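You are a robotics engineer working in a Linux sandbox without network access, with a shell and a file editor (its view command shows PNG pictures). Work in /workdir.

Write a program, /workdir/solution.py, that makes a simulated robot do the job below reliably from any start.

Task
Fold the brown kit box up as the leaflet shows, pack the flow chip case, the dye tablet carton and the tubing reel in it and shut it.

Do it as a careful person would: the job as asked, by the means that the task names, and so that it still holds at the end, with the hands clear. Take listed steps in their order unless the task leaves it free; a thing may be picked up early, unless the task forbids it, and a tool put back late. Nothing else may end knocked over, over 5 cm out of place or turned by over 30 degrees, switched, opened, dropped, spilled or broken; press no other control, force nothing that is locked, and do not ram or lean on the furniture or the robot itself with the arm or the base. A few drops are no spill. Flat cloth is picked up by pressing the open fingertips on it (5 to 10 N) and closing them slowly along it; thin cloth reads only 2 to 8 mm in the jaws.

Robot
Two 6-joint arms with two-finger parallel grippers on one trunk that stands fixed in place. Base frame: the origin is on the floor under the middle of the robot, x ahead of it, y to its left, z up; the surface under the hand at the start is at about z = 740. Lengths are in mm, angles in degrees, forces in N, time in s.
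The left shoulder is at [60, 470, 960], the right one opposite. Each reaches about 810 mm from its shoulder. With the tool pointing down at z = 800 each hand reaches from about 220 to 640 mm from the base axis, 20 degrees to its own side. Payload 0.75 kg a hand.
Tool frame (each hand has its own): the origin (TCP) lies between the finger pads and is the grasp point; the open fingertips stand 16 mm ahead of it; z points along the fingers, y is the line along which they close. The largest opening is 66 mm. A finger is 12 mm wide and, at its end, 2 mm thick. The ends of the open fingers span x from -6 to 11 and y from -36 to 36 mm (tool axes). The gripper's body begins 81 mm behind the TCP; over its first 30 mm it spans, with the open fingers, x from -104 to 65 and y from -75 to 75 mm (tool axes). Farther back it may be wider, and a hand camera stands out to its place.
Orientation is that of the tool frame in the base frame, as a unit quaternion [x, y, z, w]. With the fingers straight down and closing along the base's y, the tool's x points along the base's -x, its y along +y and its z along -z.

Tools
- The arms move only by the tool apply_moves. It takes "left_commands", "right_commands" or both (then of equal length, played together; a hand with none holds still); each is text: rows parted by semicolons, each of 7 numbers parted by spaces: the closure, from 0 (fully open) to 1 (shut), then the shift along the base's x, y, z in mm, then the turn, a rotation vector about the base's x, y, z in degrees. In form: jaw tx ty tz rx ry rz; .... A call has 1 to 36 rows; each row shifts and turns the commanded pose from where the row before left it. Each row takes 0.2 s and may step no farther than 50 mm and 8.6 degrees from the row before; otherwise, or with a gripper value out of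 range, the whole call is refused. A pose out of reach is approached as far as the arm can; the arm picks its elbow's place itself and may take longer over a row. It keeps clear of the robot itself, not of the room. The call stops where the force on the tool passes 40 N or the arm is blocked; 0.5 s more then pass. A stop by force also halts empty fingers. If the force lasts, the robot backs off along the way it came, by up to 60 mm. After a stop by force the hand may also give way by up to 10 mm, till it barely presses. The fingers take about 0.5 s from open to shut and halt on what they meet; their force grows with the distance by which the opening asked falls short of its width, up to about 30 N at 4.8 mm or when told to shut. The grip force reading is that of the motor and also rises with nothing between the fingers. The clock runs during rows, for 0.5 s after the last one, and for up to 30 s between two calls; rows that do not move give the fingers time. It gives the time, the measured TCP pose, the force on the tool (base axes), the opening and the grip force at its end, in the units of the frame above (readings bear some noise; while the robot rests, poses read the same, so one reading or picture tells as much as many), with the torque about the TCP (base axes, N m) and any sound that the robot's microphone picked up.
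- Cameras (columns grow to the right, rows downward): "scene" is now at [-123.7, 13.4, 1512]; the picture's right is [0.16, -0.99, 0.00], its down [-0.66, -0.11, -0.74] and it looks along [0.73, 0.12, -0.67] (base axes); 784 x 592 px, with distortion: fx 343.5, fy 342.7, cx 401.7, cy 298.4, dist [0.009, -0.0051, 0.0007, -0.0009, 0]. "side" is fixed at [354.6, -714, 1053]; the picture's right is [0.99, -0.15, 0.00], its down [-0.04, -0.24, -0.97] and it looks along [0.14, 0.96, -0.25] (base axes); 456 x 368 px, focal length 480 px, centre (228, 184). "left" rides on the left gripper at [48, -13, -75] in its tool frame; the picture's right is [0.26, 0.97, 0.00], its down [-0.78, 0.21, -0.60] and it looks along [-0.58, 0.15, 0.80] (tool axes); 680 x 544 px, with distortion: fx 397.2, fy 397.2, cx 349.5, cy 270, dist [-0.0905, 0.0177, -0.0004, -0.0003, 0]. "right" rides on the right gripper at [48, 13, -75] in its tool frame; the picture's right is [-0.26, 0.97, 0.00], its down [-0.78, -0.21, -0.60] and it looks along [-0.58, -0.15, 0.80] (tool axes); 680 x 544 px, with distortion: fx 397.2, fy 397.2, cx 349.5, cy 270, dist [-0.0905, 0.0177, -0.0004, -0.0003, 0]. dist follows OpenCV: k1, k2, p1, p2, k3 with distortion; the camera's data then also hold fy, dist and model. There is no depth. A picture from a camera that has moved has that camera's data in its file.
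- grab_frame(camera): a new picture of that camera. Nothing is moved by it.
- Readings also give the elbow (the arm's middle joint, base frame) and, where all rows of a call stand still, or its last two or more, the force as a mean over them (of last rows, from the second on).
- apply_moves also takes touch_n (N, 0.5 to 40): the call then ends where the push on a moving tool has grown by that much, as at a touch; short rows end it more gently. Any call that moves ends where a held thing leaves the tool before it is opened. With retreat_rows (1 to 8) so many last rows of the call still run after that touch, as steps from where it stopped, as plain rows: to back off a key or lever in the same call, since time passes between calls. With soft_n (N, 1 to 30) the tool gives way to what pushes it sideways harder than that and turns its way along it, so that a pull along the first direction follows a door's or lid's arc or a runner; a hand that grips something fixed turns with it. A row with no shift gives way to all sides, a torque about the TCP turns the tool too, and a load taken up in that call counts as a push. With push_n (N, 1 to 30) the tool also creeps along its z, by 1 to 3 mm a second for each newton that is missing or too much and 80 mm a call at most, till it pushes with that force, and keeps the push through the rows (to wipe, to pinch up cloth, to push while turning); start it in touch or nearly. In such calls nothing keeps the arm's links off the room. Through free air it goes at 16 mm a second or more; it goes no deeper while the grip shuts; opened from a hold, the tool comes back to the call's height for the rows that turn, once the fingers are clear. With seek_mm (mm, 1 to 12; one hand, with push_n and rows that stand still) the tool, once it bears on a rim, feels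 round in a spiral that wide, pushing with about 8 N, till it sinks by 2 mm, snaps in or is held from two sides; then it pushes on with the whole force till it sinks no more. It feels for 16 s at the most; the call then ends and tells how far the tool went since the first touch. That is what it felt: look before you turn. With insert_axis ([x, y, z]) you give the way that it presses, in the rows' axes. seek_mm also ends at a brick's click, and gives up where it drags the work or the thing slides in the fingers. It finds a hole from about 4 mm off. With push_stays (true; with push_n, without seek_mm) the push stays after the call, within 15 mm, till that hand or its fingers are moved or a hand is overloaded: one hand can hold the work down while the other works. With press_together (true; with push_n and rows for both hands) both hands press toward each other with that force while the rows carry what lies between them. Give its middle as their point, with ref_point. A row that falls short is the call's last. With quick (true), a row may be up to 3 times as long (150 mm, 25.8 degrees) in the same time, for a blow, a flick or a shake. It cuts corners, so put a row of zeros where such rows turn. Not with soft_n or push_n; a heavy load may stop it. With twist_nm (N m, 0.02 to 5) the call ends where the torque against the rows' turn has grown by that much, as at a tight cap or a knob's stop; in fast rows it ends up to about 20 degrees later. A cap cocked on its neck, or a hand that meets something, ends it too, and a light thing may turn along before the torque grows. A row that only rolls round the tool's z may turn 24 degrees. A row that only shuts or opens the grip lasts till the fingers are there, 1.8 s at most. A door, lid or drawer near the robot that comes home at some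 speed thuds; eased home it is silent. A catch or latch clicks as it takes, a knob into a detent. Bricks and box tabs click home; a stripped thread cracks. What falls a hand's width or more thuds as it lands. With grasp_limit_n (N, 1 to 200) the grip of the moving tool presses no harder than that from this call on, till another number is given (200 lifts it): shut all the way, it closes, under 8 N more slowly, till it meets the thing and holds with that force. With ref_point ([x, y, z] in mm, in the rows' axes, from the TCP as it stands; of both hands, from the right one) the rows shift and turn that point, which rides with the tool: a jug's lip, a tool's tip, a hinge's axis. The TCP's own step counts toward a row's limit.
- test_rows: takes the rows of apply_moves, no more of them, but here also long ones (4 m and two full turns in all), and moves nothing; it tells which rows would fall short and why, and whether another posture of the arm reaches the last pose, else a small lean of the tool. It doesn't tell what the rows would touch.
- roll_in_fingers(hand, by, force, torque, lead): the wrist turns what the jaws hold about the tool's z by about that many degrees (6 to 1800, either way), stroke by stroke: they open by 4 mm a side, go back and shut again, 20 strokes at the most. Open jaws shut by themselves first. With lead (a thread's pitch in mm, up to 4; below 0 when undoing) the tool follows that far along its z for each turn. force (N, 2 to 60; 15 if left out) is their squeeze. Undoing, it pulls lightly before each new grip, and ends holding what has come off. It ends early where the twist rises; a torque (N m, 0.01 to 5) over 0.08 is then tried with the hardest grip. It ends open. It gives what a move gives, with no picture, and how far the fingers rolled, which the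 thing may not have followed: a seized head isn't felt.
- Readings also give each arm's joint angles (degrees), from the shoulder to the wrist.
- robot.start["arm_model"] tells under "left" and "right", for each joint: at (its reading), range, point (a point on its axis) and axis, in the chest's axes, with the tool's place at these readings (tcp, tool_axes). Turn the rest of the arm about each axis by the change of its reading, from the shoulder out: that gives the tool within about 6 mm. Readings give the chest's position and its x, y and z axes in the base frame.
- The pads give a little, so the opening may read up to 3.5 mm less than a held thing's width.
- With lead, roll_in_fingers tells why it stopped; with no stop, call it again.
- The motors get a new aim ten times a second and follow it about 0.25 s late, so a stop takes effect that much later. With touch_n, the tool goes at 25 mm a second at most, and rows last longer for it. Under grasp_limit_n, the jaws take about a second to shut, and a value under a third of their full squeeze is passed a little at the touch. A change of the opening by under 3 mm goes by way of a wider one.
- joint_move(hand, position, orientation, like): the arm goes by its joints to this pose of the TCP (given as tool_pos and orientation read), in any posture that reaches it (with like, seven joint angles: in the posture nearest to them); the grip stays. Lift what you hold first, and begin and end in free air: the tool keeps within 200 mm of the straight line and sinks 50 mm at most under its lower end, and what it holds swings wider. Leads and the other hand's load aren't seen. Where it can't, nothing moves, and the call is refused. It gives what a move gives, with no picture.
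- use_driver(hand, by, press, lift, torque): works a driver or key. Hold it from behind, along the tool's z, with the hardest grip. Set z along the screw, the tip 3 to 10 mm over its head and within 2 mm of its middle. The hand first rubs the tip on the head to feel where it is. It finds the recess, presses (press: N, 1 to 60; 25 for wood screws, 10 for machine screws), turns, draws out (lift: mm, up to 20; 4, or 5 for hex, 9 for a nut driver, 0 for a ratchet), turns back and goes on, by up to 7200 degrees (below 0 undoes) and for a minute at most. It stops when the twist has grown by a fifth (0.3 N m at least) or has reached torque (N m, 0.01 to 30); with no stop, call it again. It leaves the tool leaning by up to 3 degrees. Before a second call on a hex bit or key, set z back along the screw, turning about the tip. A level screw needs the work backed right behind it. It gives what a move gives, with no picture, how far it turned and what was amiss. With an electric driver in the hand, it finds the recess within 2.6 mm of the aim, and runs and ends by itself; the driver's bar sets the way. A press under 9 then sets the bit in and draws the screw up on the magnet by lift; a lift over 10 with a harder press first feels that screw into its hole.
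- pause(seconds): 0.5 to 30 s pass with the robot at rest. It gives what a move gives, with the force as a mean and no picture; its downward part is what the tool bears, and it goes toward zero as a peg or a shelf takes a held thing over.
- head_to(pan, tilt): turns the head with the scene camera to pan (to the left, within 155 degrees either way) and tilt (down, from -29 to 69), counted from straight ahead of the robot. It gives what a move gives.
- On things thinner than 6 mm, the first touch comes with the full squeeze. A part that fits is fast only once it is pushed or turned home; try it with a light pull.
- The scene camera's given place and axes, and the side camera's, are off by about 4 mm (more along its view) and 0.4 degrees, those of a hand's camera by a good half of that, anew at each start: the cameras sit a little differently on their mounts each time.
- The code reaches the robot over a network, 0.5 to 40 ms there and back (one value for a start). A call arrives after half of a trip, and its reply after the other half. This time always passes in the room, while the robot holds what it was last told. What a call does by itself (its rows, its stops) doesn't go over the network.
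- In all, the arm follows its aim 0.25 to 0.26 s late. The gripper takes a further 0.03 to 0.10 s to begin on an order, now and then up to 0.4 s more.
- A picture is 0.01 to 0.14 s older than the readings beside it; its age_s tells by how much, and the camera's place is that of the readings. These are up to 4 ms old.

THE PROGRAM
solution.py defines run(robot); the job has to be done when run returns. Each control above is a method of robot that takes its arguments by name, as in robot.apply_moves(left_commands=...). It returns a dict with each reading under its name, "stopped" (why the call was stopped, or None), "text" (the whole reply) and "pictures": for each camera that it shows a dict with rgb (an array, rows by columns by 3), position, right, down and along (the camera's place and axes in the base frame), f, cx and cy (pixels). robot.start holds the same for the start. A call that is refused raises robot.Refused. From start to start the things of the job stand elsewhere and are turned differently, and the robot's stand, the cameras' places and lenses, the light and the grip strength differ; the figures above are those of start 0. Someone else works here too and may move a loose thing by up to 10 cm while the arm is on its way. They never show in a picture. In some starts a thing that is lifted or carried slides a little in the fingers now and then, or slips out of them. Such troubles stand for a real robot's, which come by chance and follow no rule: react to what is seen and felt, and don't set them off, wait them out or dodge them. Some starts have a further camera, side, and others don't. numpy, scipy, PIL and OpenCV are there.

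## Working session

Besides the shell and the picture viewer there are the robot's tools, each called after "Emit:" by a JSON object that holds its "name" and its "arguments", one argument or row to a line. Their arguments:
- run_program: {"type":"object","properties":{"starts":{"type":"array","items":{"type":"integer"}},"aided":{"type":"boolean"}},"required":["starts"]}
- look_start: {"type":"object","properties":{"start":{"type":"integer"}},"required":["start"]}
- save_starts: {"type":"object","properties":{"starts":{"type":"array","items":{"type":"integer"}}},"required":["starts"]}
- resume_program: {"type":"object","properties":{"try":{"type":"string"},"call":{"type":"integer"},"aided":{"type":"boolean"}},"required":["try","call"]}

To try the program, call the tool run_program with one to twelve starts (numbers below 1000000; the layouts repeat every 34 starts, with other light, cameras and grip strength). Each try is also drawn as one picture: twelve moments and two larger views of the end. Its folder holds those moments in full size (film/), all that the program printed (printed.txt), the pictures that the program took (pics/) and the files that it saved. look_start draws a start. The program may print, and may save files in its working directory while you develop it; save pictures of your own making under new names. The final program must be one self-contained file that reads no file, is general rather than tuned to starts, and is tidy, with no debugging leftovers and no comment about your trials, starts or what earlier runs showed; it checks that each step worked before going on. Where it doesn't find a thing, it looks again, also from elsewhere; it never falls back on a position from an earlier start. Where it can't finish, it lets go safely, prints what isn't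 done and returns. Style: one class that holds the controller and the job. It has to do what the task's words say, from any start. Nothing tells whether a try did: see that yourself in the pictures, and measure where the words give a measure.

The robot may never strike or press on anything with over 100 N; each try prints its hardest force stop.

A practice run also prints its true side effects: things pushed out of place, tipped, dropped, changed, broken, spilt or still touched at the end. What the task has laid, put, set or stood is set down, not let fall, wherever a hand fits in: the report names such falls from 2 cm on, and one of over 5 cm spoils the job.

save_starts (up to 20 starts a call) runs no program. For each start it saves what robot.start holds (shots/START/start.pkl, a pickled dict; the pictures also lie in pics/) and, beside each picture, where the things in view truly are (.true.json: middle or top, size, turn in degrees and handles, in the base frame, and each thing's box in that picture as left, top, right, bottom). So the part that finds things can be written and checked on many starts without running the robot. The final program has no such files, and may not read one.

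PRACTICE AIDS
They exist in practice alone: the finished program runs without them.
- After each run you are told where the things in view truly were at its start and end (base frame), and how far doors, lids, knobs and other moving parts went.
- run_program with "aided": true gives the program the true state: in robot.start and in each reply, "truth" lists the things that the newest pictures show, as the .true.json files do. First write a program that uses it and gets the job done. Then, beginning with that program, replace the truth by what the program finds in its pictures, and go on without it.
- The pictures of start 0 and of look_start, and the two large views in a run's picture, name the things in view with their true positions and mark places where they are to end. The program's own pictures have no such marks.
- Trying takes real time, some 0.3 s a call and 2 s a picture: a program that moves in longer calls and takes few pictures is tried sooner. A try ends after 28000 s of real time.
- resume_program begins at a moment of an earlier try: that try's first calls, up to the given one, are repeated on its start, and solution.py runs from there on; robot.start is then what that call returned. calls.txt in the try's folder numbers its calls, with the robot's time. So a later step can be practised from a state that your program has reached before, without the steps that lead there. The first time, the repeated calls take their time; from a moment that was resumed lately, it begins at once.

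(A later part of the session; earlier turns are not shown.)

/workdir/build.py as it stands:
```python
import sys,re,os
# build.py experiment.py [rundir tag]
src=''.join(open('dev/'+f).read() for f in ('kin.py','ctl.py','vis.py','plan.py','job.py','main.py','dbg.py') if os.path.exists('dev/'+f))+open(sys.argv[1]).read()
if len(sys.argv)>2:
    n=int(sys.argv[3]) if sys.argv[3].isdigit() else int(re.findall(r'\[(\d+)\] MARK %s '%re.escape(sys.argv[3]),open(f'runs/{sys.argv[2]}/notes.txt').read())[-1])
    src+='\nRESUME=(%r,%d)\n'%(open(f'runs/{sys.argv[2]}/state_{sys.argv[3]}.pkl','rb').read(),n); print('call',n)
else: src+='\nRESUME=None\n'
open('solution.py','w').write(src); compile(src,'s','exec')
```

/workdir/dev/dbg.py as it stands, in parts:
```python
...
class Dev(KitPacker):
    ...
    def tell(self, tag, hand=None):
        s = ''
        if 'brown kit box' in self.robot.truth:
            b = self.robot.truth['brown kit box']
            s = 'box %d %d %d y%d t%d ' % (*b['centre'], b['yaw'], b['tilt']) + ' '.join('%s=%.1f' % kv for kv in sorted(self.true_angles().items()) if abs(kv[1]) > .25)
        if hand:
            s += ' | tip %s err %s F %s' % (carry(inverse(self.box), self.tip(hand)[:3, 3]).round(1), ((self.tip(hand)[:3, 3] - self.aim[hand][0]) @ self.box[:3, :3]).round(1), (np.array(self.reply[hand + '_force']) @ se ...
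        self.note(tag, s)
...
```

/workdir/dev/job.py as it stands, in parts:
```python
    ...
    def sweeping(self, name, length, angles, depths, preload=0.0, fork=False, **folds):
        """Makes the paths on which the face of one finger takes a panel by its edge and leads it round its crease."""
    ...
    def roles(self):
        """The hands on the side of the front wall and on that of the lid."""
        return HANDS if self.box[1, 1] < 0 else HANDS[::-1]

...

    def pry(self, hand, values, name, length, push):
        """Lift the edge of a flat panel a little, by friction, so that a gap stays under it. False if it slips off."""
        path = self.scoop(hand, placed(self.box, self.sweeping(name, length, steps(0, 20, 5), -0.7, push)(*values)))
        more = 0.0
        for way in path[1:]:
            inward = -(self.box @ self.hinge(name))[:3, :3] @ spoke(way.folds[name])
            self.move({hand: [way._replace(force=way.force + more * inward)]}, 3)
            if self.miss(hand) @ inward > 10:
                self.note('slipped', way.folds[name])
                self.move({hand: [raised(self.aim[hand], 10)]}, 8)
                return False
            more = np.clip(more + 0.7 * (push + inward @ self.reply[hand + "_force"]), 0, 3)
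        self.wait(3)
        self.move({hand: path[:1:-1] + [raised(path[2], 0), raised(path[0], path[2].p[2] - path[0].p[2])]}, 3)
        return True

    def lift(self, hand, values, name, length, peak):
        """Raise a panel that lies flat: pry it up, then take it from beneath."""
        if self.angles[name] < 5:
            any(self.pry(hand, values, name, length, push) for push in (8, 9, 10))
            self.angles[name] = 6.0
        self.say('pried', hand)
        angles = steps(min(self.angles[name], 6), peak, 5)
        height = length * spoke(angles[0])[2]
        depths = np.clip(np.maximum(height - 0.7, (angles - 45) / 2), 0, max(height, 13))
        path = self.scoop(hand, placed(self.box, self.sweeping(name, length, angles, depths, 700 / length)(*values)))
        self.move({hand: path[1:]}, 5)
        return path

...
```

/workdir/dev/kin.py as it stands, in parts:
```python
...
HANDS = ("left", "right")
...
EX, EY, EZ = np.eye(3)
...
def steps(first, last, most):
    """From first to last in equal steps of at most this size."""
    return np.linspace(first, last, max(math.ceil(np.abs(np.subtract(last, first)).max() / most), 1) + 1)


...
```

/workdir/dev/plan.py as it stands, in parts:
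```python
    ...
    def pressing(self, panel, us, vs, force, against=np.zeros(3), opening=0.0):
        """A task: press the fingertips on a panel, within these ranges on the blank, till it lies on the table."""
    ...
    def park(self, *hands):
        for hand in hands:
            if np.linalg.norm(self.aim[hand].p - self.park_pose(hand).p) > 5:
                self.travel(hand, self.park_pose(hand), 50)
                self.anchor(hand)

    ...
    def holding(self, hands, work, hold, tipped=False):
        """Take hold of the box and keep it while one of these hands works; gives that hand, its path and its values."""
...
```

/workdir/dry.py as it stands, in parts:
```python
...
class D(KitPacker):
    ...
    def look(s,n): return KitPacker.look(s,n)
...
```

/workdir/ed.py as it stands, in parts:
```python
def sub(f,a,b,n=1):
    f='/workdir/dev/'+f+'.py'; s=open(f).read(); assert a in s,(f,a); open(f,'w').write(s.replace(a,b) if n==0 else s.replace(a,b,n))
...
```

```bash
cd /workdir && cat runs/057_start17/notes.txt | cut -c1-220
```

```text
[743] DO shut
[743] plan right 0.02 [1. 0. 0.]
[754] rise back=71 lid=44 | err [0 1 0] F [2 2 2] o 45
[756] rise back=79 lid=49 | err [ 0  1 -1] F [2 2 1] o 45
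[758] rise back=88 | err [0 0 0] F [3 3 2] o 45
[760] rise lid=60 | err [0 0 0] F [0 1 1] o 45
[766] ajar lid=67 | err [ 0 -1  1] F [1 2 2] o 45
[770] bent flap=106 | err [-1  1  0] F [ 1 -3  2] o 51
[772] entered lid=78 | err [-1  3  2] F [ 0 -2  2] o 51
[774] down bear-=90 flap=85 lid=95 | err [-2  2  0] F [-1  2 -1] o 51
[776] pressed  | err [ 2 -1 -5] F [ 0 -1  7] o 51
[787] => back=81
[787] ERR [0. 3. 0.] back+9
[787] things []
[787] angles back=90 lid=94 flap=88
[791] ~> front=90 top=90 inner=90 back=90 lid=96 flap=88 side+=90 side-=90 fear+=90 fear-=90 bear+=94 bear-=100 wing+=86 wing-=98 box=[ 356   53 -171]
[791] things []
```

View /workdir/runs/057_start17/film.png

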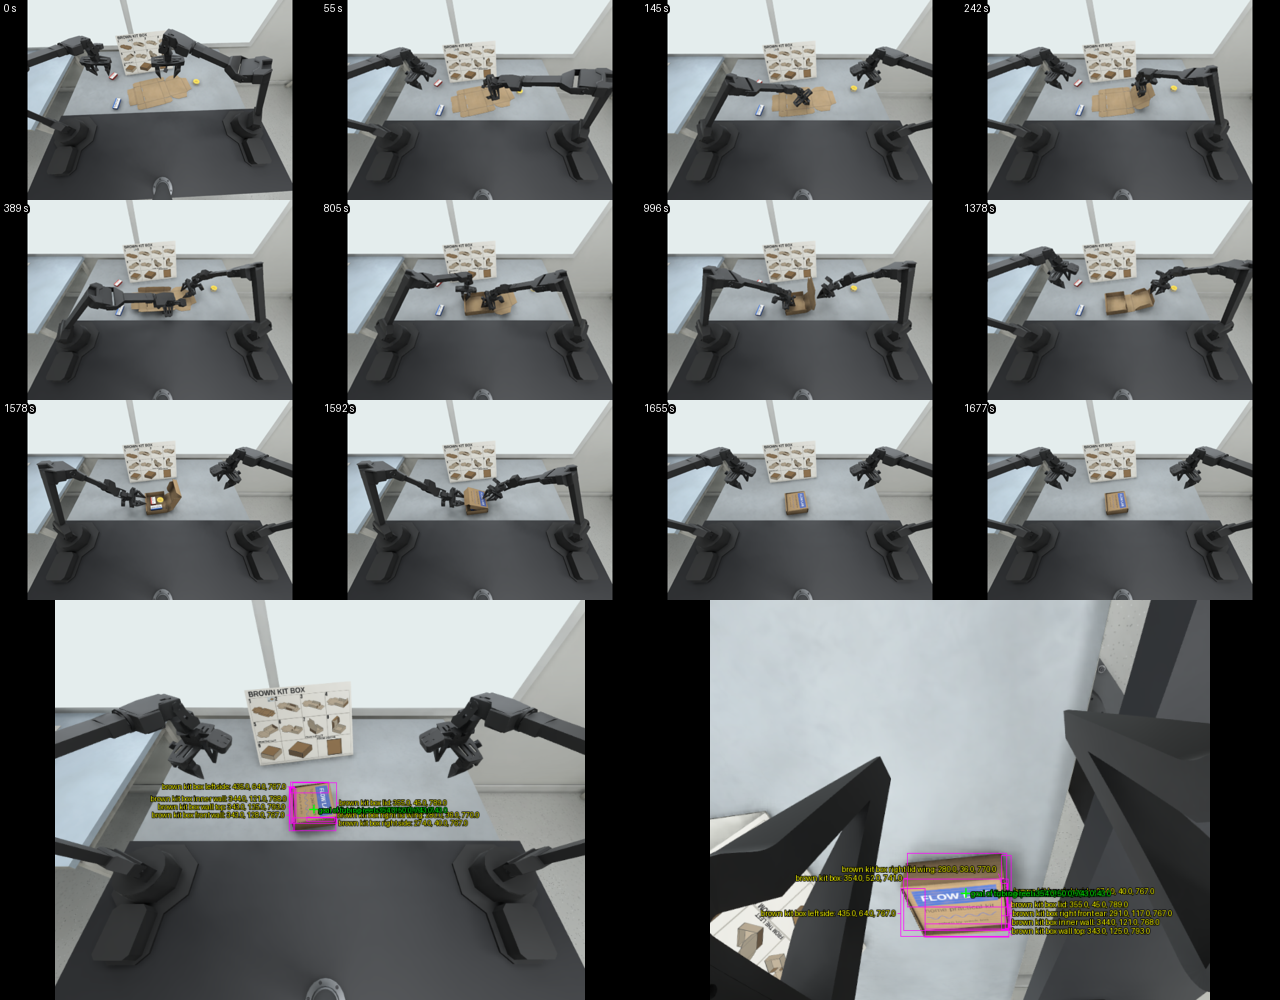

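```bash
cd /workdir && cp -r dev old/dev_1020; for s in 14 15 16 17 18 20; do echo "== $s"; grep -E "DO (cock|raise_front)|slipped|pried|SETB" -A0 runs/056_start$s/notes.txt | cut -c1-130 | head -24; done; cat lg.py
```

```text
== 14
[108] DO cock_lid 70
--
[120] slipped 10.00
[132] pried lid=9 | err [-2 -1  1] F [-2 -2 -2] o 45
--
[354] DO raise_front
--
[366] slipped 10.00
[378] pried  | err [0 0 0] F [-3  1 -1] o 42
== 15
[87] DO cock_lid 70
--
[101] slipped 20.00
[109] SETBACK a move ended early: stopped in row 6 (left hand): the force on the tool passed its limit at 40 N (the readings are f
--
[118] DO cock_lid 70
--
[135] pried lid=3 | err [-1 -2  1] F [-3 -1 -1] o 46
--
[367] DO raise_front
--
[379] slipped 10.00
[391] pried  | err [-1  0  0] F [-2  2 -1] o 42
== 16
[89] DO cock_lid 70
--
[103] slipped 15.00
[112] slipped 20.00
[124] pried lid=6 | err [-2 -1  0] F [-2 -2 -1] o 45
--
[336] DO raise_front
--
[349] slipped 15.00
[357] slipped 15.00
[365] slipped 15.00
[367] pried  | err [-1  5  2] F [-2  0 -2] o 42
--
[383] DO raise_front
--
[396] slipped 15.00
[404] slipped 15.00
[412] slipped 15.00
[414] pried  | err [1 5 1] F [-1  0 -2] o 42
--
[430] DO raise_front
--
[444] slipped 20.00
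[452] slipped 15.00
== 17
[70] DO cock_lid 70
--
[84] slipped 20.00
[97] pried lid=5 | err [ 0  0 -1] F [-3 -1 -2] o 45
--
[307] DO raise_front
--
[321] slipped 20.00
[333] pried box=[ 347   60  741 -171    0] | err [-2  2  1] F [-2  2 -2] o 38
== 18
[90] DO cock_lid 70
--
[103] slipped 10.00
[115] pried lid=6 | err [ 0 -3  1] F [-1 -1 -1] o 46
--
[339] DO raise_front
--
[352] slipped 15.00
[364] pried  | err [0 1 0] F [-3  1 -2] o 43
== 20
[55] DO cock_lid 70
--
[69] slipped 15.00
[81] pried lid=7 | err [-1  0 -1] F [-1 -1 -1] o 46
--
[322] DO raise_front
--
[334] slipped 10.00
[346] pried  | err [-1  1  0] F [-3  1 -2] o 42
# lg.py run hand first last: tip and force per call in the box frame
import sys; from t13 import *
run,hand,a,b=sys.argv[1].replace('_','_start'),sys.argv[2],int(sys.argv[3]),int(sys.argv[4])
sh,log=pickle.load(open(f'runs/{run}/log.pkl','rb')); n0=sh[0]['n']-1-[i for i,l in enumerate(log) if l[0]=='grab_frame'][0]
for n,(k,kw,r) in enumerate(log,n0+1):
    if a<=n<=b and k!='grab_frame':
        d=D([s for s in sh if s['n']<=n][-1]['state']); d.reply=r
        print(n,k[:5],carry(inverse(d.box),d.tip(hand)[:3,3]).round(1),'F',(np.array(r[hand+'_force'])@d.box[:3,:3]).round(),'o',r[hand+'_opening'],(r['stopped'] or '')[:20])
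```

```bash
cd /workdir && cat dev/kin.py
```

```text
import contextlib
import functools
import itertools
import math
import pickle
import re
import time
from collections import namedtuple

import cv2
import numpy as np
from scipy.optimize import least_squares
from scipy.spatial import KDTree
from scipy.spatial.transform import Rotation

HANDS = ("left", "right")
SIDE = {"left": 1.0, "right": -1.0}
OTHER = {"left": "right", "right": "left"}
EX, EY, EZ = np.eye(3)
SHOULDER = {"left": np.array([60.0, 470.0, 960.0]), "right": np.array([60.0, -470.0, 960.0])}
UPPER_ARM = np.array([59.55, 0.0, 300.0])
FOREARM, WRIST_TO_TCP = 300.0, 199.8
TIP = np.array([3.0, 0.0, 16.0])
TIP_WIDTH, TIP_THICKNESS = 9.5, 2.0
JOINT_AXES = (EZ, EY, EY, EZ, EY, EZ)
LINK_MASSES = ((1, (20, 0, 200), 0.8), (2, (0, 0, 110), 0.32), (3, (0, 0, -50), 0.41), (5, (0, 0, 83), 0.71))
OPENING = 66.0
DOWN = np.diag([-1.0, 1.0, -1.0])
JOINT_RANGE = np.array([[-170, -100, 20, -170, -100, -171], [170, 68, 170, 170, 123, 171]])
# How far each motor lags, in degrees: against its way, that per N m of load, per N m of weight, and at all times.
LEAD = np.array([[0.28, 0.1, 0.1, 0.08, 0.1, 0.25], [0, 0.105, 0.11, 0, 0, 0],
                 [0, -0.16, -0.21, -1.0, -0.5, 0], [0.0] * 6])
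LEAD_SPREAD = np.array([[0.1, 0.08, 0.08, 0.04, 0.04, 0.08], [1e-3, 0.025, 0.03, 1e-3, 1e-3, 1e-3],
                        [1e-3, 0.04, 0.06, 0.5, 0.5, 1e-3], [0.06, 0.15, 0.15, 0.06, 0.06, 0.06]])
STIFFNESS = np.array([1.7, 4.4, 3.6, 1.4, 1.4, 0.3])  # N m per degree
# Likely errors of the joints' readings, the arms' stands, the three cameras' mounts and the blank's place.
ERROR_SPREAD = np.array([3.0] * 12 + [3.0, 3.0, 0.7, 0.2, 0.2] * 2 + ([2.0] * 3 + [0.25] * 3) * 2
                        + [5.0] * 3 + [0.4] * 3 + [20.0, 20.0, 3.0, 5.0])

# A waypoint: the point between the fingers' ends, the tool's axes, the opening, the force to exert and the
# angles that the creases under the hand then have.
Way = namedtuple("Way", "p R opening force folds", defaults=(OPENING, np.zeros(3), {}))
# A working hand's path, the values that it was made from, and the path by which the other hand takes hold first.
Plan = namedtuple("Plan", "cost hand path values hold", defaults=(None,) * 4)
EASY, HARDEST, HOPELESS = 0.9, 3.0, 30.0
NOWHERE = np.zeros((0, 3))
LEANS = [(-48, 0, 48), (-48, 0, 48), (-100, 0, 100)]
# The hand from that point: how the fingers widen, their length, and the boxes of rail, bracket, camera and wrist.
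FLARE, FINGER = 0.4, 97.0
HAND = np.array([[(-33, -75, -130), (27, 75, -97)], [(-107, -25, -151), (-33, 25, -100)],
                 [(27, -36, -125), (74, 36, -78)], [(-38, -35, -250), (32, 35, -130)]], float)

TABLE_Z, CARD = 740.0, 3.0
CREASE = 160.0  # N mm that it takes to fold a long crease
SET = 0.57  # the share of a fold that stays when the card springs back
SIZES = {"flow chip case": np.array([84.0, 36, 18]), "dye tablet carton": np.array([66.0, 38, 19]),
         "tubing reel": np.array([50.0, 50, 19])}
HUES = {"flow chip case": 218, "dye tablet carton": 3, "tubing reel": 51}
OUTLINE = [(0, -182.9), (27, -182.9), (29, -185.9), (60, -185.9), (62, -182.9), (76, -182.9), (78.9, -134),
           (84, -132.7), (120.7, -132.7), (130.8, -112.5), (130.8, -73), (132.7, -73), (132.7, 73), (130.8, 73),
           (130.8, 112.6), (120.7, 132.8), (84, 132.8), (78.3, 134.2), (92.9, 140.6), (106.4, 156.1),
           (120.2, 181.8), (120.2, 248.5), (78.9, 264.8), (79, 270.5), (72.8, 270.7), (60.6, 314.7), (0, 314.7)]
OUTLINE = np.array(OUTLINE + [(-u, v) for u, v in OUTLINE[-2:0:-1]], float)
LEAFLET_WIDTH, LEAFLET_HEIGHT, LEAFLET_LEAN = 420.0, 297.0, 0.26
# Where the things go in the box: toward the robot, toward the lid, and how they are turned.
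SLOTS = {"flow chip case": (32, -6, 90), "dye tablet carton": (-29, -21, 0), "tubing reel": (-27, 35, 0)}
WORK_ZONE = np.array([(-170, -235, 0), (170, -235, 0), (170, 300, 0), (110, 450, 0), (-110, 450, 0), (-170, 300, 0)])
CAMERAS = ("scene",) + HANDS
GAZES = [(0, 55), (25, 55), (-25, 55), (0, 40)]
CELL = 4.0
TOP_VIEW = np.stack(np.meshgrid(np.arange(100, 1000, CELL), np.arange(-700, 700, CELL), TABLE_Z, indexing="ij"), -1)[:, :, 0]

# A panel of the blank: its parent, a point of its crease, the way it extends from there and its corners, all flat.
Panel = namedtuple("Panel", "parent crease outward corners")
PANELS = {
    "base": Panel(None, (0, 0), (0, 1), [(-81.5, -76.5), (81.5, -76.5), (81.5, 76.5), (-81.5, 76.5)]),
    "front": Panel("base", (0, -76.5), (0, -1), [(83, -76.5), (-83, -76.5), (-83, -127.6), (83, -127.6)]),
    "top": Panel("front", (0, -127.6), (0, -1), [(79, -127.6), (-79, -127.6), (-79, -134.4), (79, -134.4)]),
    "inner": Panel("top", (0, -134.4), (0, -1), [(79, -134.4), (-79, -134.4), (-76, -182.9), (76, -182.9)]),
    "back": Panel("base", (0, 76.5), (0, 1), [(-83, 76.5), (83, 76.5), (83, 127.6), (-83, 127.6)]),
    "lid": Panel("back", (0, 127.6), (0, 1), [(-78, 127.6), (78, 127.6), (78, 270.5), (-78, 270.5)]),
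    "flap": Panel("lid", (0, 270.5), (0, 1), [(-72.8, 270.5), (72.8, 270.5), (60.6, 314.7), (-60.6, 314.7)]),
}
PANELS.update({
    name + mark: Panel(parent.format(mark), (s * crease[0], crease[1]), (s * outward[0], outward[1]),
                       [(s * u, v) for u, v in corners[::s]])
    for name, parent, crease, outward, corners in (
        ("side", "base", (81.5, 0), (1, 0), [(81.5, 73), (81.5, -73), (132.7, -73), (132.7, 73)]),
        ("fear", "side{}", (107, -73.2), (0, -1),
         [(130.8, -73.2), (84, -73.2), (84, -132.7), (120.7, -132.7), (130.8, -112.5)]),
        ("bear", "side{}", (107, 73.2), (0, 1),
         [(84, 73.2), (130.8, 73.2), (130.8, 112.5), (120.7, 132.7), (84, 132.7)]),
        ("wing", "lid", (77.1, 200), (1, 0),
         [(77.1, 265.5), (77.1, 133.7), (92.9, 140.6), (106.4, 156.1), (120.2, 181.8), (120.2, 248.5)]))
    for s, mark in ((1, "+"), (-1, "-"))})


# The creases that move when one of them is folded.
CHAINS = {"front": ("front", "inner", "top"), **dict.fromkeys(("back", "lid", "flap"), ("back", "lid", "flap"))}
FRONT_DONE = dict.fromkeys(("side+", "side-", "fear+", "fear-", "front", "top", "inner"), 90.0)


def unit(v):
    v = np.asarray(v, float)
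    return v / math.sqrt(v @ v)


def turn(axis, degrees):
    return cv2.Rodrigues(unit(axis) * math.radians(degrees))[0]


def pose(R=np.eye(3), p=(0, 0, 0)):
    T = np.eye(4)
    T[:3, :3], T[:3, 3] = R, p
    return T


def inverse(T):
    return pose(T[:3, :3].T, -T[:3, :3].T @ T[:3, 3])


def carry(T, points):
    return np.asarray(points, float) @ T[:3, :3].T + T[:3, 3]


def rotvec(R):
    return Rotation.from_matrix(R).as_rotvec(degrees=True)


def from_rotvec(v):
    return cv2.Rodrigues(np.radians(np.asarray(v, float)))[0]


def arm_frames(hand, q):
    """Frames of the six joints and of the TCP at the joint angles q."""
    frames, T = [], pose(p=SHOULDER[hand])
    for axis, offset, angle in zip(JOINT_AXES, (0 * EZ, 0 * EZ, UPPER_ARM, FOREARM * EZ, 0 * EZ, 0 * EZ), q):
        T = T @ pose(turn(axis, angle), offset)
        frames.append(T)
    return frames + [T @ pose(p=WRIST_TO_TCP * EZ)]


def arm_angles(hand, T, like=(0, 0, 0, 0, 90, 0)):
    """Joint angles that put the TCP at T, in the posture nearest to like; None beyond the reach."""
    w = T[:3, 3] - WRIST_TO_TCP * T[:3, 2] - SHOULDER[hand]
    upper, far = np.linalg.norm(UPPER_ARM), np.linalg.norm(w)
    c = (far ** 2 - upper ** 2 - FOREARM ** 2) / (2 * upper * FOREARM)
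    if abs(c) > 1:
        return None
    bend, crook = math.acos(c), math.atan2(UPPER_ARM[0], UPPER_ARM[2])
    lean = math.atan2(math.hypot(w[0], w[1]), w[2]) - math.atan2(FOREARM * math.sin(bend), upper + FOREARM * c)
    q = np.degrees([math.atan2(w[1], w[0]), lean - crook, bend + crook])
    M = (turn(EZ, q[0]) @ turn(EY, q[1] + q[2])).T @ T[:3, :3]
    wrist = np.degrees([math.atan2(M[1, 2], M[0, 2]), math.acos(np.clip(M[2, 2], -1, 1)),
                        math.atan2(M[2, 1], -M[2, 0])])
    flipped = wrap(wrist * [1, -1, 1] + [180, 0, 180])
    return np.concatenate([q, min(wrist, flipped, key=lambda a: np.abs(a[:2] - like[3:5]) @ [1, 2])])


def joint_torques(q, force=np.zeros(3)):
    """The torques, in N m, that the arm's weight and that a force at the fingers' ends put on the joints."""
    frames = np.array(arm_frames("left", q))
    axes = np.einsum("nij,nj->ni", frames[:6, :3, :3], JOINT_AXES)

    def of(link, point, load):
        return np.cross(axes, carry(frames[link], point) - frames[:6, :3, 3]) @ load * (np.arange(6) <= link) / 1000

    return sum(of(link, centre, -9.81 * mass * EZ) for link, centre, mass in LINK_MASSES), of(6, TIP, force)


def wrap(degrees):
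    return (np.asarray(degrees, float) + 180) % 360 - 180


def facing(along, closing):
    """Tool axes with the fingers pointing along and closing along the other of two unit vectors at a right angle."""
    (a, b, c), (d, e, f) = closing, along
    return np.array([(b * f - c * e, a, d), (c * d - a * f, b, e), (a * e - b * d, c, f)])


def project(cam, points):
    """Pixels of points in a camera's picture."""
    P = carry(inverse(cam["T"]), points)
    depth = np.maximum(P[..., 2], 1e-3)
    x, y = np.clip(P[..., 0] / depth, -1.6, 1.6), np.clip(P[..., 1] / depth, -1.6, 1.6)
    k1, k2, p1, p2, _ = cam["dist"]
    r = x * x + y * y
    g = 1 + k1 * r + k2 * r * r
    u = x * g + 2 * p1 * x * y + p2 * (r + 2 * x * x)
    v = y * g + p1 * (r + 2 * y * y) + 2 * p2 * x * y
    return np.stack([cam["f"] * u + cam["cx"], cam["fy"] * v + cam["cy"]], -1)


def on_level(cam, pixels, z):
    """Where the rays through these pixels meet the level plane at the height z."""
    K = np.array([[cam["f"], 0, cam["cx"]], [0, cam["fy"], cam["cy"]], [0, 0, 1]])
    xy = cv2.undistortPoints(np.asarray(pixels, float).reshape(-1, 1, 2), K, cam["dist"]).reshape(-1, 2)
    rays = np.column_stack([xy, np.ones(len(xy))]) @ cam["T"][:3, :3].T
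    return cam["T"][:3, 3] + rays * ((z - cam["T"][2, 3]) / rays[:, 2:])


def nudged(T, x):
    """T shifted by x[:3] and turned by x[3:], both in its own axes."""
    return T @ pose(from_rotvec(x[3:6]), x[:3])


def difference(A, B):
    """The nudge that takes A to B."""
    D = inverse(A) @ B
    return np.concatenate([D[:3, 3], rotvec(D[:3, :3])])


def panel_frame(name, angles):
    """The frame that takes the flat blank's points on this panel to where they are in the folded box.

    The base lies on the table, or the lid does if the angles say that the box is tipped."""
    panel = PANELS[name]
    if panel.parent is None:
        return inverse(panel_frame("lid", {**angles, "tipped": 0})) if angles.get("tipped") else np.eye(4)
    return panel_frame(panel.parent, angles) @ creased(name, angles.get(name, 0.0))


@functools.lru_cache(4000)
def creased(name, angle):
    panel = PANELS[name]
    pivot, R = np.array([*panel.crease, CARD / 2]), turn([panel.outward[1], -panel.outward[0], 0], angle)
    return pose(R, pivot - R @ pivot)


def hinge_frame(name, angles):
    """A frame on a panel's crease: x is where the unfolded panel points, y lies along the crease, z is the way it folds."""
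    panel = PANELS[name]
    x = np.array([*panel.outward, 0.0])
    return panel_frame(panel.parent, angles) @ pose(np.column_stack([x, np.cross(EZ, x), EZ]), [*panel.crease, CARD / 2])


def spoke(angle):
    """The direction, in a hinge's frame, of a panel folded by this angle."""
    return np.array([math.cos(math.radians(angle)), 0.0, math.sin(math.radians(angle))])


def steps(first, last, most):
    """From first to last in equal steps of at most this size."""
    return np.linspace(first, last, max(math.ceil(np.abs(np.subtract(last, first)).max() / most), 1) + 1)


def rim(corners, spacing):
    """Points round a polygon."""
    corners = np.asarray(corners, float)
    return np.vstack([steps(a, b, spacing)[1:] for a, b in zip(corners, np.roll(corners, -1, 0))])


def shell(low, high, spacing):
    """Points on the faces of a box."""
    grid = np.stack(np.meshgrid(*[steps(a, b, spacing) for a, b in zip(low, high)]), -1).reshape(-1, 3)
    return grid[(np.isclose(grid, low) | np.isclose(grid, high)).any(1)]


RIMS = {name: rim([(*corner, CARD / 2) for corner in panel.corners], 7) for name, panel in PANELS.items()}
SLABS = np.array([[(*panel.corners[k % len(panel.corners)], z, 1) for k in range(6) for z in (0, CARD)] for panel in PANELS.values()])
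CUT_EDGES = np.array([(k, *(a + b) / 2, 1, *b, 1) for k, (name, points) in enumerate(RIMS.items())
                      for a, b in zip(points, np.roll(points, -1, 0))
                      if all(abs(((a + b)[:2] / 2 - panel.crease) @ panel.outward) > 1.5
                             for other, panel in PANELS.items() if name in (other, panel.parent))])
MAP_ORIGIN = 192.5
PANEL_MAPS = np.array([cv2.fillPoly(np.zeros((512, 512), np.uint8), [np.int32(np.add(panel.corners, MAP_ORIGIN))], 1)
                       for panel in PANELS.values()])
PLATE = shell((110, -560, 770), (180, 560, 843), 25)
HAND_SHELL = np.vstack([shell(low, high, 40) for low, high in HAND])


def finger_corners(way, depths):
    """The corners of both fingers at these distances from their ends."""
    return np.array([(sx * min(TIP_WIDTH / 2 + FLARE * d, 30), sy * (way.opening / 2 + TIP_THICKNESS + FLARE * d), -d)
                     for d in depths for sx in (-1, 1) for sy in (-1, 1)]) @ way.R.T + way.p


def hand_points(way):
    return np.vstack([HAND_SHELL @ way.R.T + way.p, finger_corners(way, (0, 25, 50, 75))])


def clearance(way, points):
    """About how far the fingers and the rest of the hand are from the nearest of these points."""
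    P = (points - way.p) @ way.R
    P = P[np.abs(P + [15, 0, 115]).max(1) < 170]
    x, y, d = np.abs(P[:, 0]), np.abs(P[:, 1]) - way.opening / 2, -P[:, 2]
    wide = (np.maximum(y - TIP_THICKNESS, x - TIP_WIDTH / 2) - FLARE * d) / math.hypot(1, FLARE)
    fingers = np.maximum.reduce([wide, -y, x - 30, -d, d - FINGER])
    beyond = np.maximum(HAND[:, :1] - P, P - HAND[:, 1:])
    body = np.linalg.norm(np.maximum(beyond, 0), axis=2) + np.minimum(beyond.max(2), 0)
    return fingers.min(initial=99), body.min(initial=99)


def short(value, wanted):
    """A penalty that is 0 from the wanted margin on, and 1 where none is left."""
    return np.sum(np.maximum(1 - np.divide(value, wanted), 0) ** 2)


def between(a, b, t):
    return Way(a.p + t * (b.p - a.p), from_rotvec(t * rotvec(b.R @ a.R.T)) @ a.R,
               a.opening + t * (b.opening - a.opening), a.force + t * (b.force - a.force))


def drawn(way, by, opening):
    """The waypoint drawn back along the fingers."""
    return Way(way.p - by * way.R[:, 2], way.R, opening, folds=way.folds)


def raised(way, by):
    return shifted(way, by * EZ)


@functools.lru_cache(600)
def folded_rims(angles, folds):
    """Points on the edges of the panels named in folds and on those of the others, in the box's axes."""
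    folds = dict(folds)
    rims = {name: carry(panel_frame(name, {**dict(angles), **folds}), RIMS[name]) for name in PANELS}
    return tuple(np.vstack([np.zeros((0, 3))] + [rims[name] for name in PANELS if (name in folds) == touched])
                 for touched in (True, False))


def jaws(H, point, face, lean, flip, opening, finger=0, force=(0, 0, 0), folds=None):
    """A waypoint in a hinge's frame, with the fingers' faces parallel to a panel that is folded by the angle face.

    The hand leans along the crease. At point ends the finger behind the fold (-1), the one ahead (1) or their middle."""
    up, ahead, tipped = spoke(face), spoke(face + 90), spoke(lean)
    R = facing(-tipped[0] * up - tipped[2] * EY, flip * ahead)
    p = point - finger * ahead * opening / 2 + up * abs(tipped[2]) * TIP_WIDTH / 2
    return Way(carry(H, p), H[:3, :3] @ R, opening, H[:3, :3] @ force, folds or {})


def lowest(way):
    """The height at which the fingers end."""
    return finger_corners(way, [0])[:, 2].min()


def placed(T, path):
    """A path that is given in the frame T, in the base frame."""
    return [way._replace(p=carry(T, way.p), R=T[:3, :3] @ way.R, force=T[:3, :3] @ way.force) for way in path]


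def shifted(way, by):
    return Way(way.p + by, way.R, way.opening, folds=way.folds)


def flat(x, y, z, yaw):
    return pose(turn(EZ, yaw), (x, y, z))


def heading(T):
    return math.degrees(math.atan2(T[1, 0], T[0, 0]))


def slack(path):
    return [way._replace(force=np.zeros(3)) for way in path]


def leaning(flip, lean_x, lean_y, twist):
    """Tool axes that point down but for a lean about the base's x and y."""
    return from_rotvec([lean_x, lean_y, 0]) @ turn(EZ, twist + 90 * flip) @ DOWN


def climb(score, x, moves, rounds):
    """The nearby values with the best score, found by these moves, which are halved from round to round."""
    x, best = np.array(x, float), score(x)
    for k in range(rounds):
        for _ in range(6):
            before = best
            for step in np.vstack([moves, -moves]) / 2 ** k:
                while (value := score(x + step)) > best:
                    x, best = x + step, value
            if best == before:
                break
    return x, best


def best_place(likeness, outline, yaws):
    """The frame in which a flat shape covers the most likeness in a top view, and the mean that it covers."""
    found = []
    for yaw in yaws:
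        corners = outline @ turn(EZ, yaw)[:2, :2].T / CELL + 85
        stencil = cv2.fillPoly(np.zeros((171, 171), np.float32), [np.int32(16 * corners[:, ::-1])], 1, shift=4)
        cover = cv2.filter2D(likeness.astype(np.float32), -1, stencil / stencil.sum(), borderType=cv2.BORDER_CONSTANT)
        found.append((flat(*TOP_VIEW.reshape(-1, 3)[cover.argmax()], yaw), cover.max()))
    return max(found, key=lambda place: place[1])


def within(polygon, points):
    """How far inside a polygon on the table these points are; less than 0 outside it."""
    corners = np.ascontiguousarray(polygon[:, :2], np.float32)
    return np.array([cv2.pointPolygonTest(corners, (float(x), float(y)), True) for x, y, *_ in points])


def footprint(box):
    return carry(box, np.pad(OUTLINE, ((0, 0), (0, 1))))


def corners_of(name):
    """The corners of a thing that is to be packed, from its middle."""
    half = SIZES[name] / 2
    plan = [spoke(a)[::2] for a in range(0, 360, 20)] if half[0] == half[1] else [(1, 1), (1, -1), (-1, -1), (-1, 1)]
    return np.array([(x, y, z) for x, y in plan for z in (-1, 1)]) * half
```

```bash
cd /workdir && python3 lg.py 056_16 left 343 367; echo; python3 lg.py 056_14 left 361 378; echo; python3 lg.py 056_15 right 93 112;  python3 lg.py 056_15 left 104 110; grep -E "plan|DO" runs/056_start16/notes.txt | tail -12 | cut -c1-100
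```

```text
343 apply [  -0.9 -174.1   16.4] F [ 2. -1.  2.] o 42.3 
344 apply [  -0.4 -173.3    6.6] F [ 3. -1.  4.] o 42.6 
345 apply [   0.4 -166.9    6.6] F [ 2. -3.  4.] o 42.6 
346 apply [   1.7 -160.3    7. ] F [ 2. -6. -0.] o 43.2 
347 apply [   1.9 -160.2   15.2] F [ 1. -5. -2.] o 43.2 
348 apply [   1.7 -158.7   24.3] F [ 0. -8. -2.] o 43.5 
349 apply [  10.6 -139.3   35.4] F [-0.  0. -2.] o 42.3 
350 apply [   1.4 -157.4   44.3] F [-1.  0. -2.] o 42.3 
351 apply [  -0.1 -172.9   17.7] F [-1.  1.  1.] o 42.3 
352 apply [   1.5 -173.4    6.4] F [ 2. -1.  4.] o 42.3 
353 apply [   1.  -172.9    6.5] F [ 7. -7.  8.] o 42.9 
354 apply [   2.2 -160.2    7.3] F [ 2. -6. -0.] o 43.2 
355 apply [   1.9 -159.4   16.2] F [ 1. -8. -2.] o 43.8 
356 apply [   2.  -157.9   25.9] F [-1. -7. -1.] o 43.8 
357 apply [  11.3 -137.8   35.9] F [ 0.  1. -1.] o 42.3 
358 apply [   3.1 -157.1   43.4] F [ 1.  1. -2.] o 42.3 
359 apply [  -0.2 -173.1   17.4] F [0. 0. 0.] o 42.3 
360 apply [  -0.6 -174.2    6.5] F [ 3. -1.  5.] o 42.6 
361 apply [  -1.7 -171.2    6.6] F [ 3. -6.  8.] o 42.6 
362 apply [   1.6 -160.2    7.9] F [ 2. -6.  0.] o 43.5 
363 apply [   1.6 -159.5   16.8] F [-1. -9. -2.] o 43.8 
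364 apply [   1.5 -157.8   26.2] F [-0. -8. -1.] o 43.5 
365 apply [  12.3 -136.    35.6] F [-0. -0. -2.] o 42.3 
366 apply [  -1.3 -155.5   46. ] F [-2.  0. -2.] o 42.3 

361 apply [  -0.3 -173.4   16.8] F [ 2. -0.  0.] o 42.3 
362 apply [  -0.2 -173.2    8.6] F [ 5. -4. 10.] o 42.4 
363 apply [   0.9 -163.8    9. ] F [ 2. -1.  2.] o 42.3 
364 apply [   0.9 -161.8    8.9] F [ 1. -7.  3.] o 43.0 
365 apply [  -0.8 -160.5   17.5] F [ 1. -7. -1.] o 43.3 
366 apply [   5.8 -144.9   29.6] F [-1.  0. -2.] o 42.3 
367 apply [   0.6 -157.7   36.9] F [-2.  0. -1.] o 42.3 
368 apply [  -0.7 -172.6   16.6] F [-1. -0.  1.] o 42.3 
369 apply [  -0.  -173.4    9.1] F [ 6. -3. 10.] o 42.1 
370 apply [   2.  -163.8    9.4] F [ 2. -1.  1.] o 42.3 
371 apply [   0.4 -160.6    9.8] F [ 2. -8.  1.] o 43.4 
372 apply [  -0.2 -160.1   17.8] F [-1. -9. -2.] o 43.5 
373 apply [  -0.2 -158.7   28.6] F [-1. -7. -2.] o 43.1 
374 apply [  -0.2 -155.5   37.6] F [-0. -7. -0.] o 43.3 
375 apply [   0.1 -151.9   46.4] F [-2. -6. -0.] o 43.0 
376 pause [   0.8 -150.5   47.1] F [-0. -6.  0.] o 43.0 
377 apply [   0.1 -173.3   17.7] F [-3.  1. -1.] o 42.3 

94 apply [  0.7 302.7  16.2] F [ 0. -0.  2.] o 44.9 
95 apply [  1.2 303.2   8.4] F [3. 2. 7.] o 44.9 
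96 apply [  2.8 293.9   8.6] F [3. 2. 2.] o 44.9 
97 apply [  2.2 292.7   8.6] F [3. 9. 3.] o 45.9 
98 apply [  2.3 292.3  23.6] F [ 2.  8. -2.] o 46.2 
99 apply [  1.9 290.5  39.9] F [ 1.  6. -1.] o 45.9 
100 apply [  2.  287.1  54.5] F [ 1.  7. -1.] o 46.0 
101 apply [  6.8 267.   73.2] F [-1.  0. -1.] o 44.9 
102 apply [  2.9 280.2  80.6] F [-0. -1. -1.] o 44.9 
103 apply [  0.2 303.5  17.4] F [-0.  0.  0.] o 44.9 
104 apply [  1.5 304.    8.5] F [3. 3. 5.] o 44.9 
105 apply [ -0.4 299.6   8.5] F [3. 5. 5.] o 45.1 
106 apply [ -0.3 292.8   9.3] F [3. 7. 1.] o 46.0 
107 apply [ -1.1 291.7  25.4] F [ 1.  8. -1.] o 46.5 
108 apply [ -1.5 289.7  42.1] F [-1.  8. -1.] o 46.0 
109 apply [ -0.4 281.9  56. ] F [-1. -0.  1.] o 44.9 stopped in row 6 (le
110 apply [ -0.4 282.1  55.8] F [-0. -0.  0.] o 44.9 
111 apply [ -3.1 296.4 106.3] F [-0. -0. -2.] o 56.9 
112 apply [ -4.1 296.6 108.7] F [-0. -0. -2.] o 56.9 
104 apply [  6.4 100.9   4. ] F [ 0. -5. 23.] o 0.0 
105 apply [  6.3 101.    4.1] F [ 1. -5. 25.] o 0.0 
106 apply [  6.4 100.9   4. ] F [ 2. -8. 27.] o 0.0 
107 apply [  6.2 100.7   4. ] F [ 1. -8. 25.] o 0.0 
108 apply [  6.2 100.7   4. ] F [ 2. -7. 26.] o 0.0 
109 apply [  5.1 103.6   7.9] F [-1.  2.  0.] o 0.0 stopped in row 6 (le
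110 apply [ 7.2 84.9 60.5] F [-1.  3. -1.] o 12.0 
[303] DO fold_ear fear- 150
[303] plan left 0.74 [ 1. 43. 33. -6. 22.]
[336] DO raise_front
[336] plan left 0.09 [-1.  0. 20.  0. 42.]
[383] DO raise_front
[383] plan left 0.10 [-1.  0. 20.  0. 42.]
[430] DO raise_front
[430] plan left 0.06 [-1.  0. 20.  0. 42.]
[478] DO raise_front
[478] plan left 0.10 [-1.  0. 20.  0. 42.]
[513] DO raise_front
[513] plan left 0.11 [-1.  0. 20.  0. 42.]
```

```bash
cd /workdir && grep SETBACK runs/056_start15/notes.txt | head -1 | cut -c1-600; cat ed.py; cat > p.py <<'E'
from ed import *
sub('job.py','''    def pry(self, hand, values, name, length, push):''','''    def pry(self, hand, values, name, length, peak, push=9.5):''')
sub('job.py','''steps(0, 20, 5), -0.7, push)''','''steps(0, peak, 3), -0.7, push)''')
sub('job.py','''any(self.pry(hand, values, name, length, push) for push in (8, 9, 10))''','''any(self.pry(hand, values, name, length, angle) for angle in (9, 6, 3))''')
E
python3 p.py; cat > e26.py <<'E'
def experiment(d):
    for name,L,hands,work,hold in (
      ('front',106.4,d.roles()[:1],(d.sweeping("front", 106.4, steps(0, 96, 24), (-0.7, 5, 5, 10, 13), inner=0),[(-18, 0, 18), (10, 20, 30), (-35, 0, 35), (36, 42, 50)]), d.pressing("base", (-45, 0, 45), (0, 30, 62), 24, -4 * EY)),
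      ('lid',187.1,d.roles()[1:],(d.sweeping("lid", 187.1, steps(0, 70, 16), -0.7, flap=0),[(-48, 0, 48), (10, 20, 30), (-35, 0, 35), (36, 45, 66)]), d.pressing("back", (-65, 0, 65), (90, 100, 110), 24, 4 * EY))):
        with d.holding(hands,work,hold) as (hand,_,values):
            for peak in (3,6,9,12,15):
                ok=d.pry(hand,values,name,L,peak); d.look('scene'); d.look(hand); d.tell('%s %d %s'%(name,peak,ok))
        d.park(*HANDS)
E
python3 build.py e26.py 056_start16 89
```

```text
[109] SETBACK a move ended early: stopped in row 6 (left hand): the force on the tool passed its limit at 40 N (the readings are from after the stop); the commanded pose is now the measured one
def sub(f,a,b,n=1):
    f='/workdir/dev/'+f+'.py'; s=open(f).read(); assert a in s,(f,a); open(f,'w').write(s.replace(a,b) if n==0 else s.replace(a,b,n))
def put(f,name,text,after=None):
    """replace (or add) the method or function of this name"""
    import re
    f='/workdir/dev/'+f+'.py'; s=open(f).read()
    def span(name):
        m=re.search(r'^( *)(@[\w.()]+\n *)?def %s\('%name,s,re.M)
        if not m: return None
        e=re.search(r'\n+(?= {0,%d}\S)'%len(m.group(1)),s[m.end():])
        return m.start(),(m.end()+e.start() if e else len(s.rstrip('\n')))
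    sp=span(name); text=text.strip('\n'); gap='\n\n' if text.startswith(' ') else '\n\n\n'
    if sp and not text: s=s[:sp[0]]+s[sp[1]:].lstrip('\n')
    elif sp: s=s[:sp[0]]+text+s[sp[1]:]
    elif after: e=span(after)[1]; s=s[:e]+gap+text+s[e:]
    else: s=s.rstrip('\n')+gap+text+'\n'
    open(f,'w').write(s)
call 89Traceback (most recent call last):
  File "/workdir/p.py", line 2, in <module>
    sub('job.py','''    def pry(self, hand, values, name, length, push):''','''    def pry(self, hand, values, name, length, peak, push=9.5):''')
    ~~~^^^^^^^^^^^^^^^^^^^^^^^^^^^^^^^^^^^^^^^^^^^^^^^^^^^^^^^^^^^^^^^^^^^^^^^^^^^^^^^^^^^^^^^^^^^^^^^^^^^^^^^^^^^^^^^^^^^^^^^^^^^^^^^^^^^^^^^^^^
  File "/workdir/ed.py", line 2, in sub
    f='/workdir/dev/'+f+'.py'; s=open(f).read(); assert a in s,(f,a); open(f,'w').write(s.replace(a,b) if n==0 else s.replace(a,b,n))
                                 ~~~~^^^
FileNotFoundError: [Errno 2] No such file or directory: '/workdir/dev/job.py.py'
```

Emit:
{"name": "resume_program", "arguments": {
  "try": "056_start16",
  "call": 89,
  "aided": true
}}

```text
start 16: the program ran to its end; ended at 437 s after 136 calls; force stops 0; side effects: none; picture: runs/058_start16/film.png
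truly, at the start (base frame, mm): brown kit box middle [348.0, 130.0, 741.0], turned 154.0 degrees; flow chip case middle [569.0, 272.0, 749.0], turned -50.0 degrees; brown kit box inside top [347.0, 129.0, 743.0], turned 154.0 degrees; dye tablet carton middle [346.0, 414.0, 749.0], turned 8.0 degrees; tubing reel middle [565.0, -316.0, 749.0], turned -107.0 degrees; brown kit box lid middle [261.0, -49.0, 741.0], turned to -0.0 degrees (shut 90.0, open 0.0); brown kit box back wall middle [303.0, 38.0, 741.0], turned to -0.0 degrees (shut 90.0, open 0.0); brown kit box left lid wing middle [346.0, -94.0, 741.0], turned to 0.0 degrees (shut 90.0, open 0.0); brown kit box left back ear middle [400.0, -8.0, 741.0], turned to 0.0 degrees (shut 90.0, open 0.0); brown kit box right lid wing middle [173.0, -10.0, 741.0], turned to 0.0 degrees (shut 90.0, open 0.0); brown kit box lid flap middle [220.0, -132.0, 741.0], turned to 0.0 degrees (shut 90.0, open 0.0); brown kit box right back ear middle [207.0, 85.0, 741.0], turned to 0.0 degrees (shut 90.0, open 0.0); brown kit box inner wall middle [418.0, 274.0, 741.0], turned to -0.0 degrees (shut 90.0, open 0.0); brown kit box left side middle [444.0, 83.0, 741.0], turned to -0.0 degrees (shut 90.0, open 0.0); brown kit box wall top middle [405.0, 248.0, 741.0], turned to -0.0 degrees (shut 90.0, open 0.0); brown kit box right side middle [252.0, 177.0, 741.0], turned to -0.0 degrees (shut 90.0, open 0.0)
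truly, at the end (base frame, mm): brown kit box middle [386.0, 66.0, 742.0], turned 179.0 degrees; flow chip case middle [530.0, 339.0, 749.0], turned 24.0 degrees; brown kit box inside top [386.0, 64.0, 743.0], turned 179.0 degrees; dye tablet carton middle [346.0, 414.0, 749.0], turned 8.0 degrees; tubing reel middle [565.0, -316.0, 749.0], turned -107.0 degrees; brown kit box lid flap middle [382.0, -225.0, 760.0], turned to 1.0 degrees (shut 90.0, open 0.0); brown kit box inner wall middle [387.0, 225.0, 746.0], turned to 1.0 degrees (shut 90.0, open 0.0); brown kit box wall top middle [387.0, 197.0, 743.0], turned to 4.8 degrees (shut 90.0, open 0.0); brown kit box front wall middle [387.0, 168.0, 742.0], turned to 0.8 degrees (shut 90.0, open 0.0); brown kit box right front ear middle [280.0, 169.0, 742.0], turned to -0.0 degrees (shut 90.0, open 0.0); brown kit box lid middle [383.0, -133.0, 749.0], turned to 6.3 degrees (shut 90.0, open 0.0); brown kit box right lid wing middle [287.0, -135.0, 750.0], turned to 0.2 degrees (shut 90.0, open 0.0); brown kit box left front ear middle [494.0, 167.0, 742.0], turned to 0.0 degrees (shut 90.0, open 0.0); brown kit box left lid wing middle [480.0, -137.0, 750.0], turned to 0.2 degrees (shut 90.0, open 0.0); brown kit box right side middle [278.0, 67.0, 742.0], turned to 0.2 degrees (shut 90.0, open 0.0); brown kit box back wall middle [384.0, -37.0, 742.0], turned to -0.0 degrees (shut 90.0, open 0.0)
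truly, parts that move: brown kit box lid turns from 90 (shut) to 0 (open) degrees: -0 at the start, -0.1 to 19.8 on the way, 6.3 at the end; brown kit box back wall turns from 90 (shut) to 0 (open) degrees: -0 at the start, -0 to 0.1 on the way, -0 at the end; brown kit box left lid wing turns from 90 (shut) to 0 (open) degrees: 0 at the start, 0 to 0.2 on the way, 0.2 at the end; brown kit box left back ear turns from 90 (shut) to 0 (open) degrees: 0 at the start, 0 to 0.1 on the way, 0.1 at the end; brown kit box right lid wing turns from 90 (shut) to 0 (open) degrees: 0 at the start, 0 to 0.3 on the way, 0.2 at the end; brown kit box lid flap turns from 90 (shut) to 0 (open) degrees: 0 at the start, 0 to 4.3 on the way, 1 at the end; brown kit box right back ear turns from 90 (shut) to 0 (open) degrees: 0 at the start, 0 to 0.2 on the way, 0.2 at the end; brown kit box inner wall turns from 90 (shut) to 0 (open) degrees: -0 at the start, -0 to 14.4 on the way, 1 at the end
```

```bash
cd /workdir && cat runs/058_start16/notes.txt | cut -c1-200
```

```text
[89] plan left 0.08 [-1.  0. 20.  0. 42.]
[107] front 3 True box 388 63 741 y177 t0 front=1.0
[119] front 6 True box 388 63 741 y177 t0 front=0.5 inner=1.1 top=1.1
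[131] front 9 True box 388 63 741 y177 t0 front=0.4 inner=1.0 top=0.9
[143] front 12 True box 389 63 741 y177 t0 front=0.4 inner=1.1 top=1.0
[155] front 15 True box 389 62 741 y177 t0 front=1.0 inner=1.1 top=4.9
[160] plan right 0.12 [ 1.  0. 20.  0. 45.]
[178] lid 3 True box 388 63 741 y177 t0 flap=0.3 front=0.9
[190] lid 6 True box 388 63 741 y177 t0 flap=0.9 front=0.8 wing+=0.3
[198] slipped 20.00
[201] lid 9 False box 387 64 741 y178 t0 flap=0.6 front=0.8 lid=0.5 wing+=0.3
[213] lid 12 True box 386 66 741 y179 t0 flap=1.2 front=0.8 lid=5.4
[217] slipped 0.00
[220] lid 15 False box 385 66 741 y179 t0 flap=1.0 front=0.8 lid=6.3
```

```bash
cd /workdir && python3 lg.py 058_16 left 120 153; python3 lg.py 058_16 right 191 200
```

```text
120 apply [  -0.1 -173.8   15.8] F [-1.  1. -1.] o 41.8 
121 apply [   1.1 -174.4    6.3] F [ 2. -2.  4.] o 41.8 
122 apply [   1.5 -163.1    7.2] F [ 2. -1.  1.] o 41.8 
123 apply [   1.5 -160.8    7.7] F [ 1. -6.  1.] o 42.6 
124 apply [   1.4 -159.9   16.2] F [-1. -9. -1.] o 43.2 
125 apply [   1.2 -158.5   24.9] F [-0. -7. -1.] o 42.9 
126 apply [   1.4 -156.1   35. ] F [-1. -7. -1.] o 42.9 
127 apply [   1.1 -153.1   42.5] F [-2. -7. -1.] o 42.9 
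128 pause [   1.3 -152.4   43.2] F [-2. -7. -0.] o 42.9 
129 apply [  -0.7 -172.9   16.7] F [-2.  1. -2.] o 41.8 
132 apply [  -0.6 -173.1   16.8] F [-3.  2. -1.] o 41.8 
133 apply [   1.7 -174.4    6.5] F [ 2. -0.  1.] o 41.8 
134 apply [   0.5 -164.5    7.7] F [ 2. -2.  1.] o 41.8 
135 apply [   0.5 -160.8    8.5] F [  1. -11.   2.] o 43.5 
136 apply [  -0.5 -160.2   18. ] F [-1. -9. -1.] o 43.5 
137 apply [  -0.9 -158.5   26.8] F [-1. -9.  0.] o 43.2 
138 apply [  -0.5 -155.3   36.5] F [-2. -7. -0.] o 42.9 
139 apply [  -0.  -151.7   44.8] F [-2. -3. -2.] o 42.9 
140 pause [   1.3 -149.9   46.2] F [-2. -6.  0.] o 42.9 
141 apply [  -0.4 -173.1   15.7] F [-1.  0. -2.] o 41.8 
144 apply [  -0.2 -173.3   16. ] F [-2.  1. -1.] o 41.8 
145 apply [  -0.1 -173.4    6.8] F [ 0. -0.  1.] o 41.8 
146 apply [   1.  -164.4    8. ] F [ 2. -2.  1.] o 41.8 
147 apply [   0.8 -160.5    8.9] F [  2. -11.   1.] o 43.5 
148 apply [   0.8 -159.7   17.2] F [ -2. -14.  -1.] o 44.1 
149 apply [   0.3 -157.7   27.1] F [  0. -12.  -0.] o 43.5 
150 apply [   0.5 -154.4   36.2] F [ -1. -11.   1.] o 43.5 
151 apply [   0.5 -151.    45. ] F [-3. -9.  0.] o 43.2 
152 pause [   0.6 -150.1   45.7] F [ -2. -10.   2.] o 43.2 
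153 apply [   0.2 -172.7   17. ] F [-2.  1. -2.] o 41.8 
191 apply [ -0.8 304.7  17.7] F [-1. -1.  1.] o 46.1 
192 apply [ -0.2 305.4   8. ] F [3. 2. 7.] o 46.1 
193 apply [  0.1 296.2   8.2] F [2. 3. 2.] o 46.1 
194 apply [  0.3 291.1   9.4] F [2. 7. 1.] o 47.0 
195 apply [ -1.9 289.4  26.1] F [-1.  6. -2.] o 47.0 
196 apply [ -2.1 287.   43.1] F [ 0.  6. -1.] o 47.0 
197 apply [ -1.8 283.3  58.2] F [-1.  7. -1.] o 47.0 
198 apply [  4.7 269.5  74.7] F [ 0.  0. -2.] o 46.1 
199 apply [  1.6 279.1  82.2] F [-0. -0. -1.] o 46.1 
```

```bash
cd /workdir && sed -i "s/'job.py'/'job'/" p.py && python3 p.py && sed -i 's/for peak in (3,6,9,12,15)/for peak in (3,6,9,12)/' e26.py && python3 build.py e26.py 056_start16 89
```

```text
call 89
```

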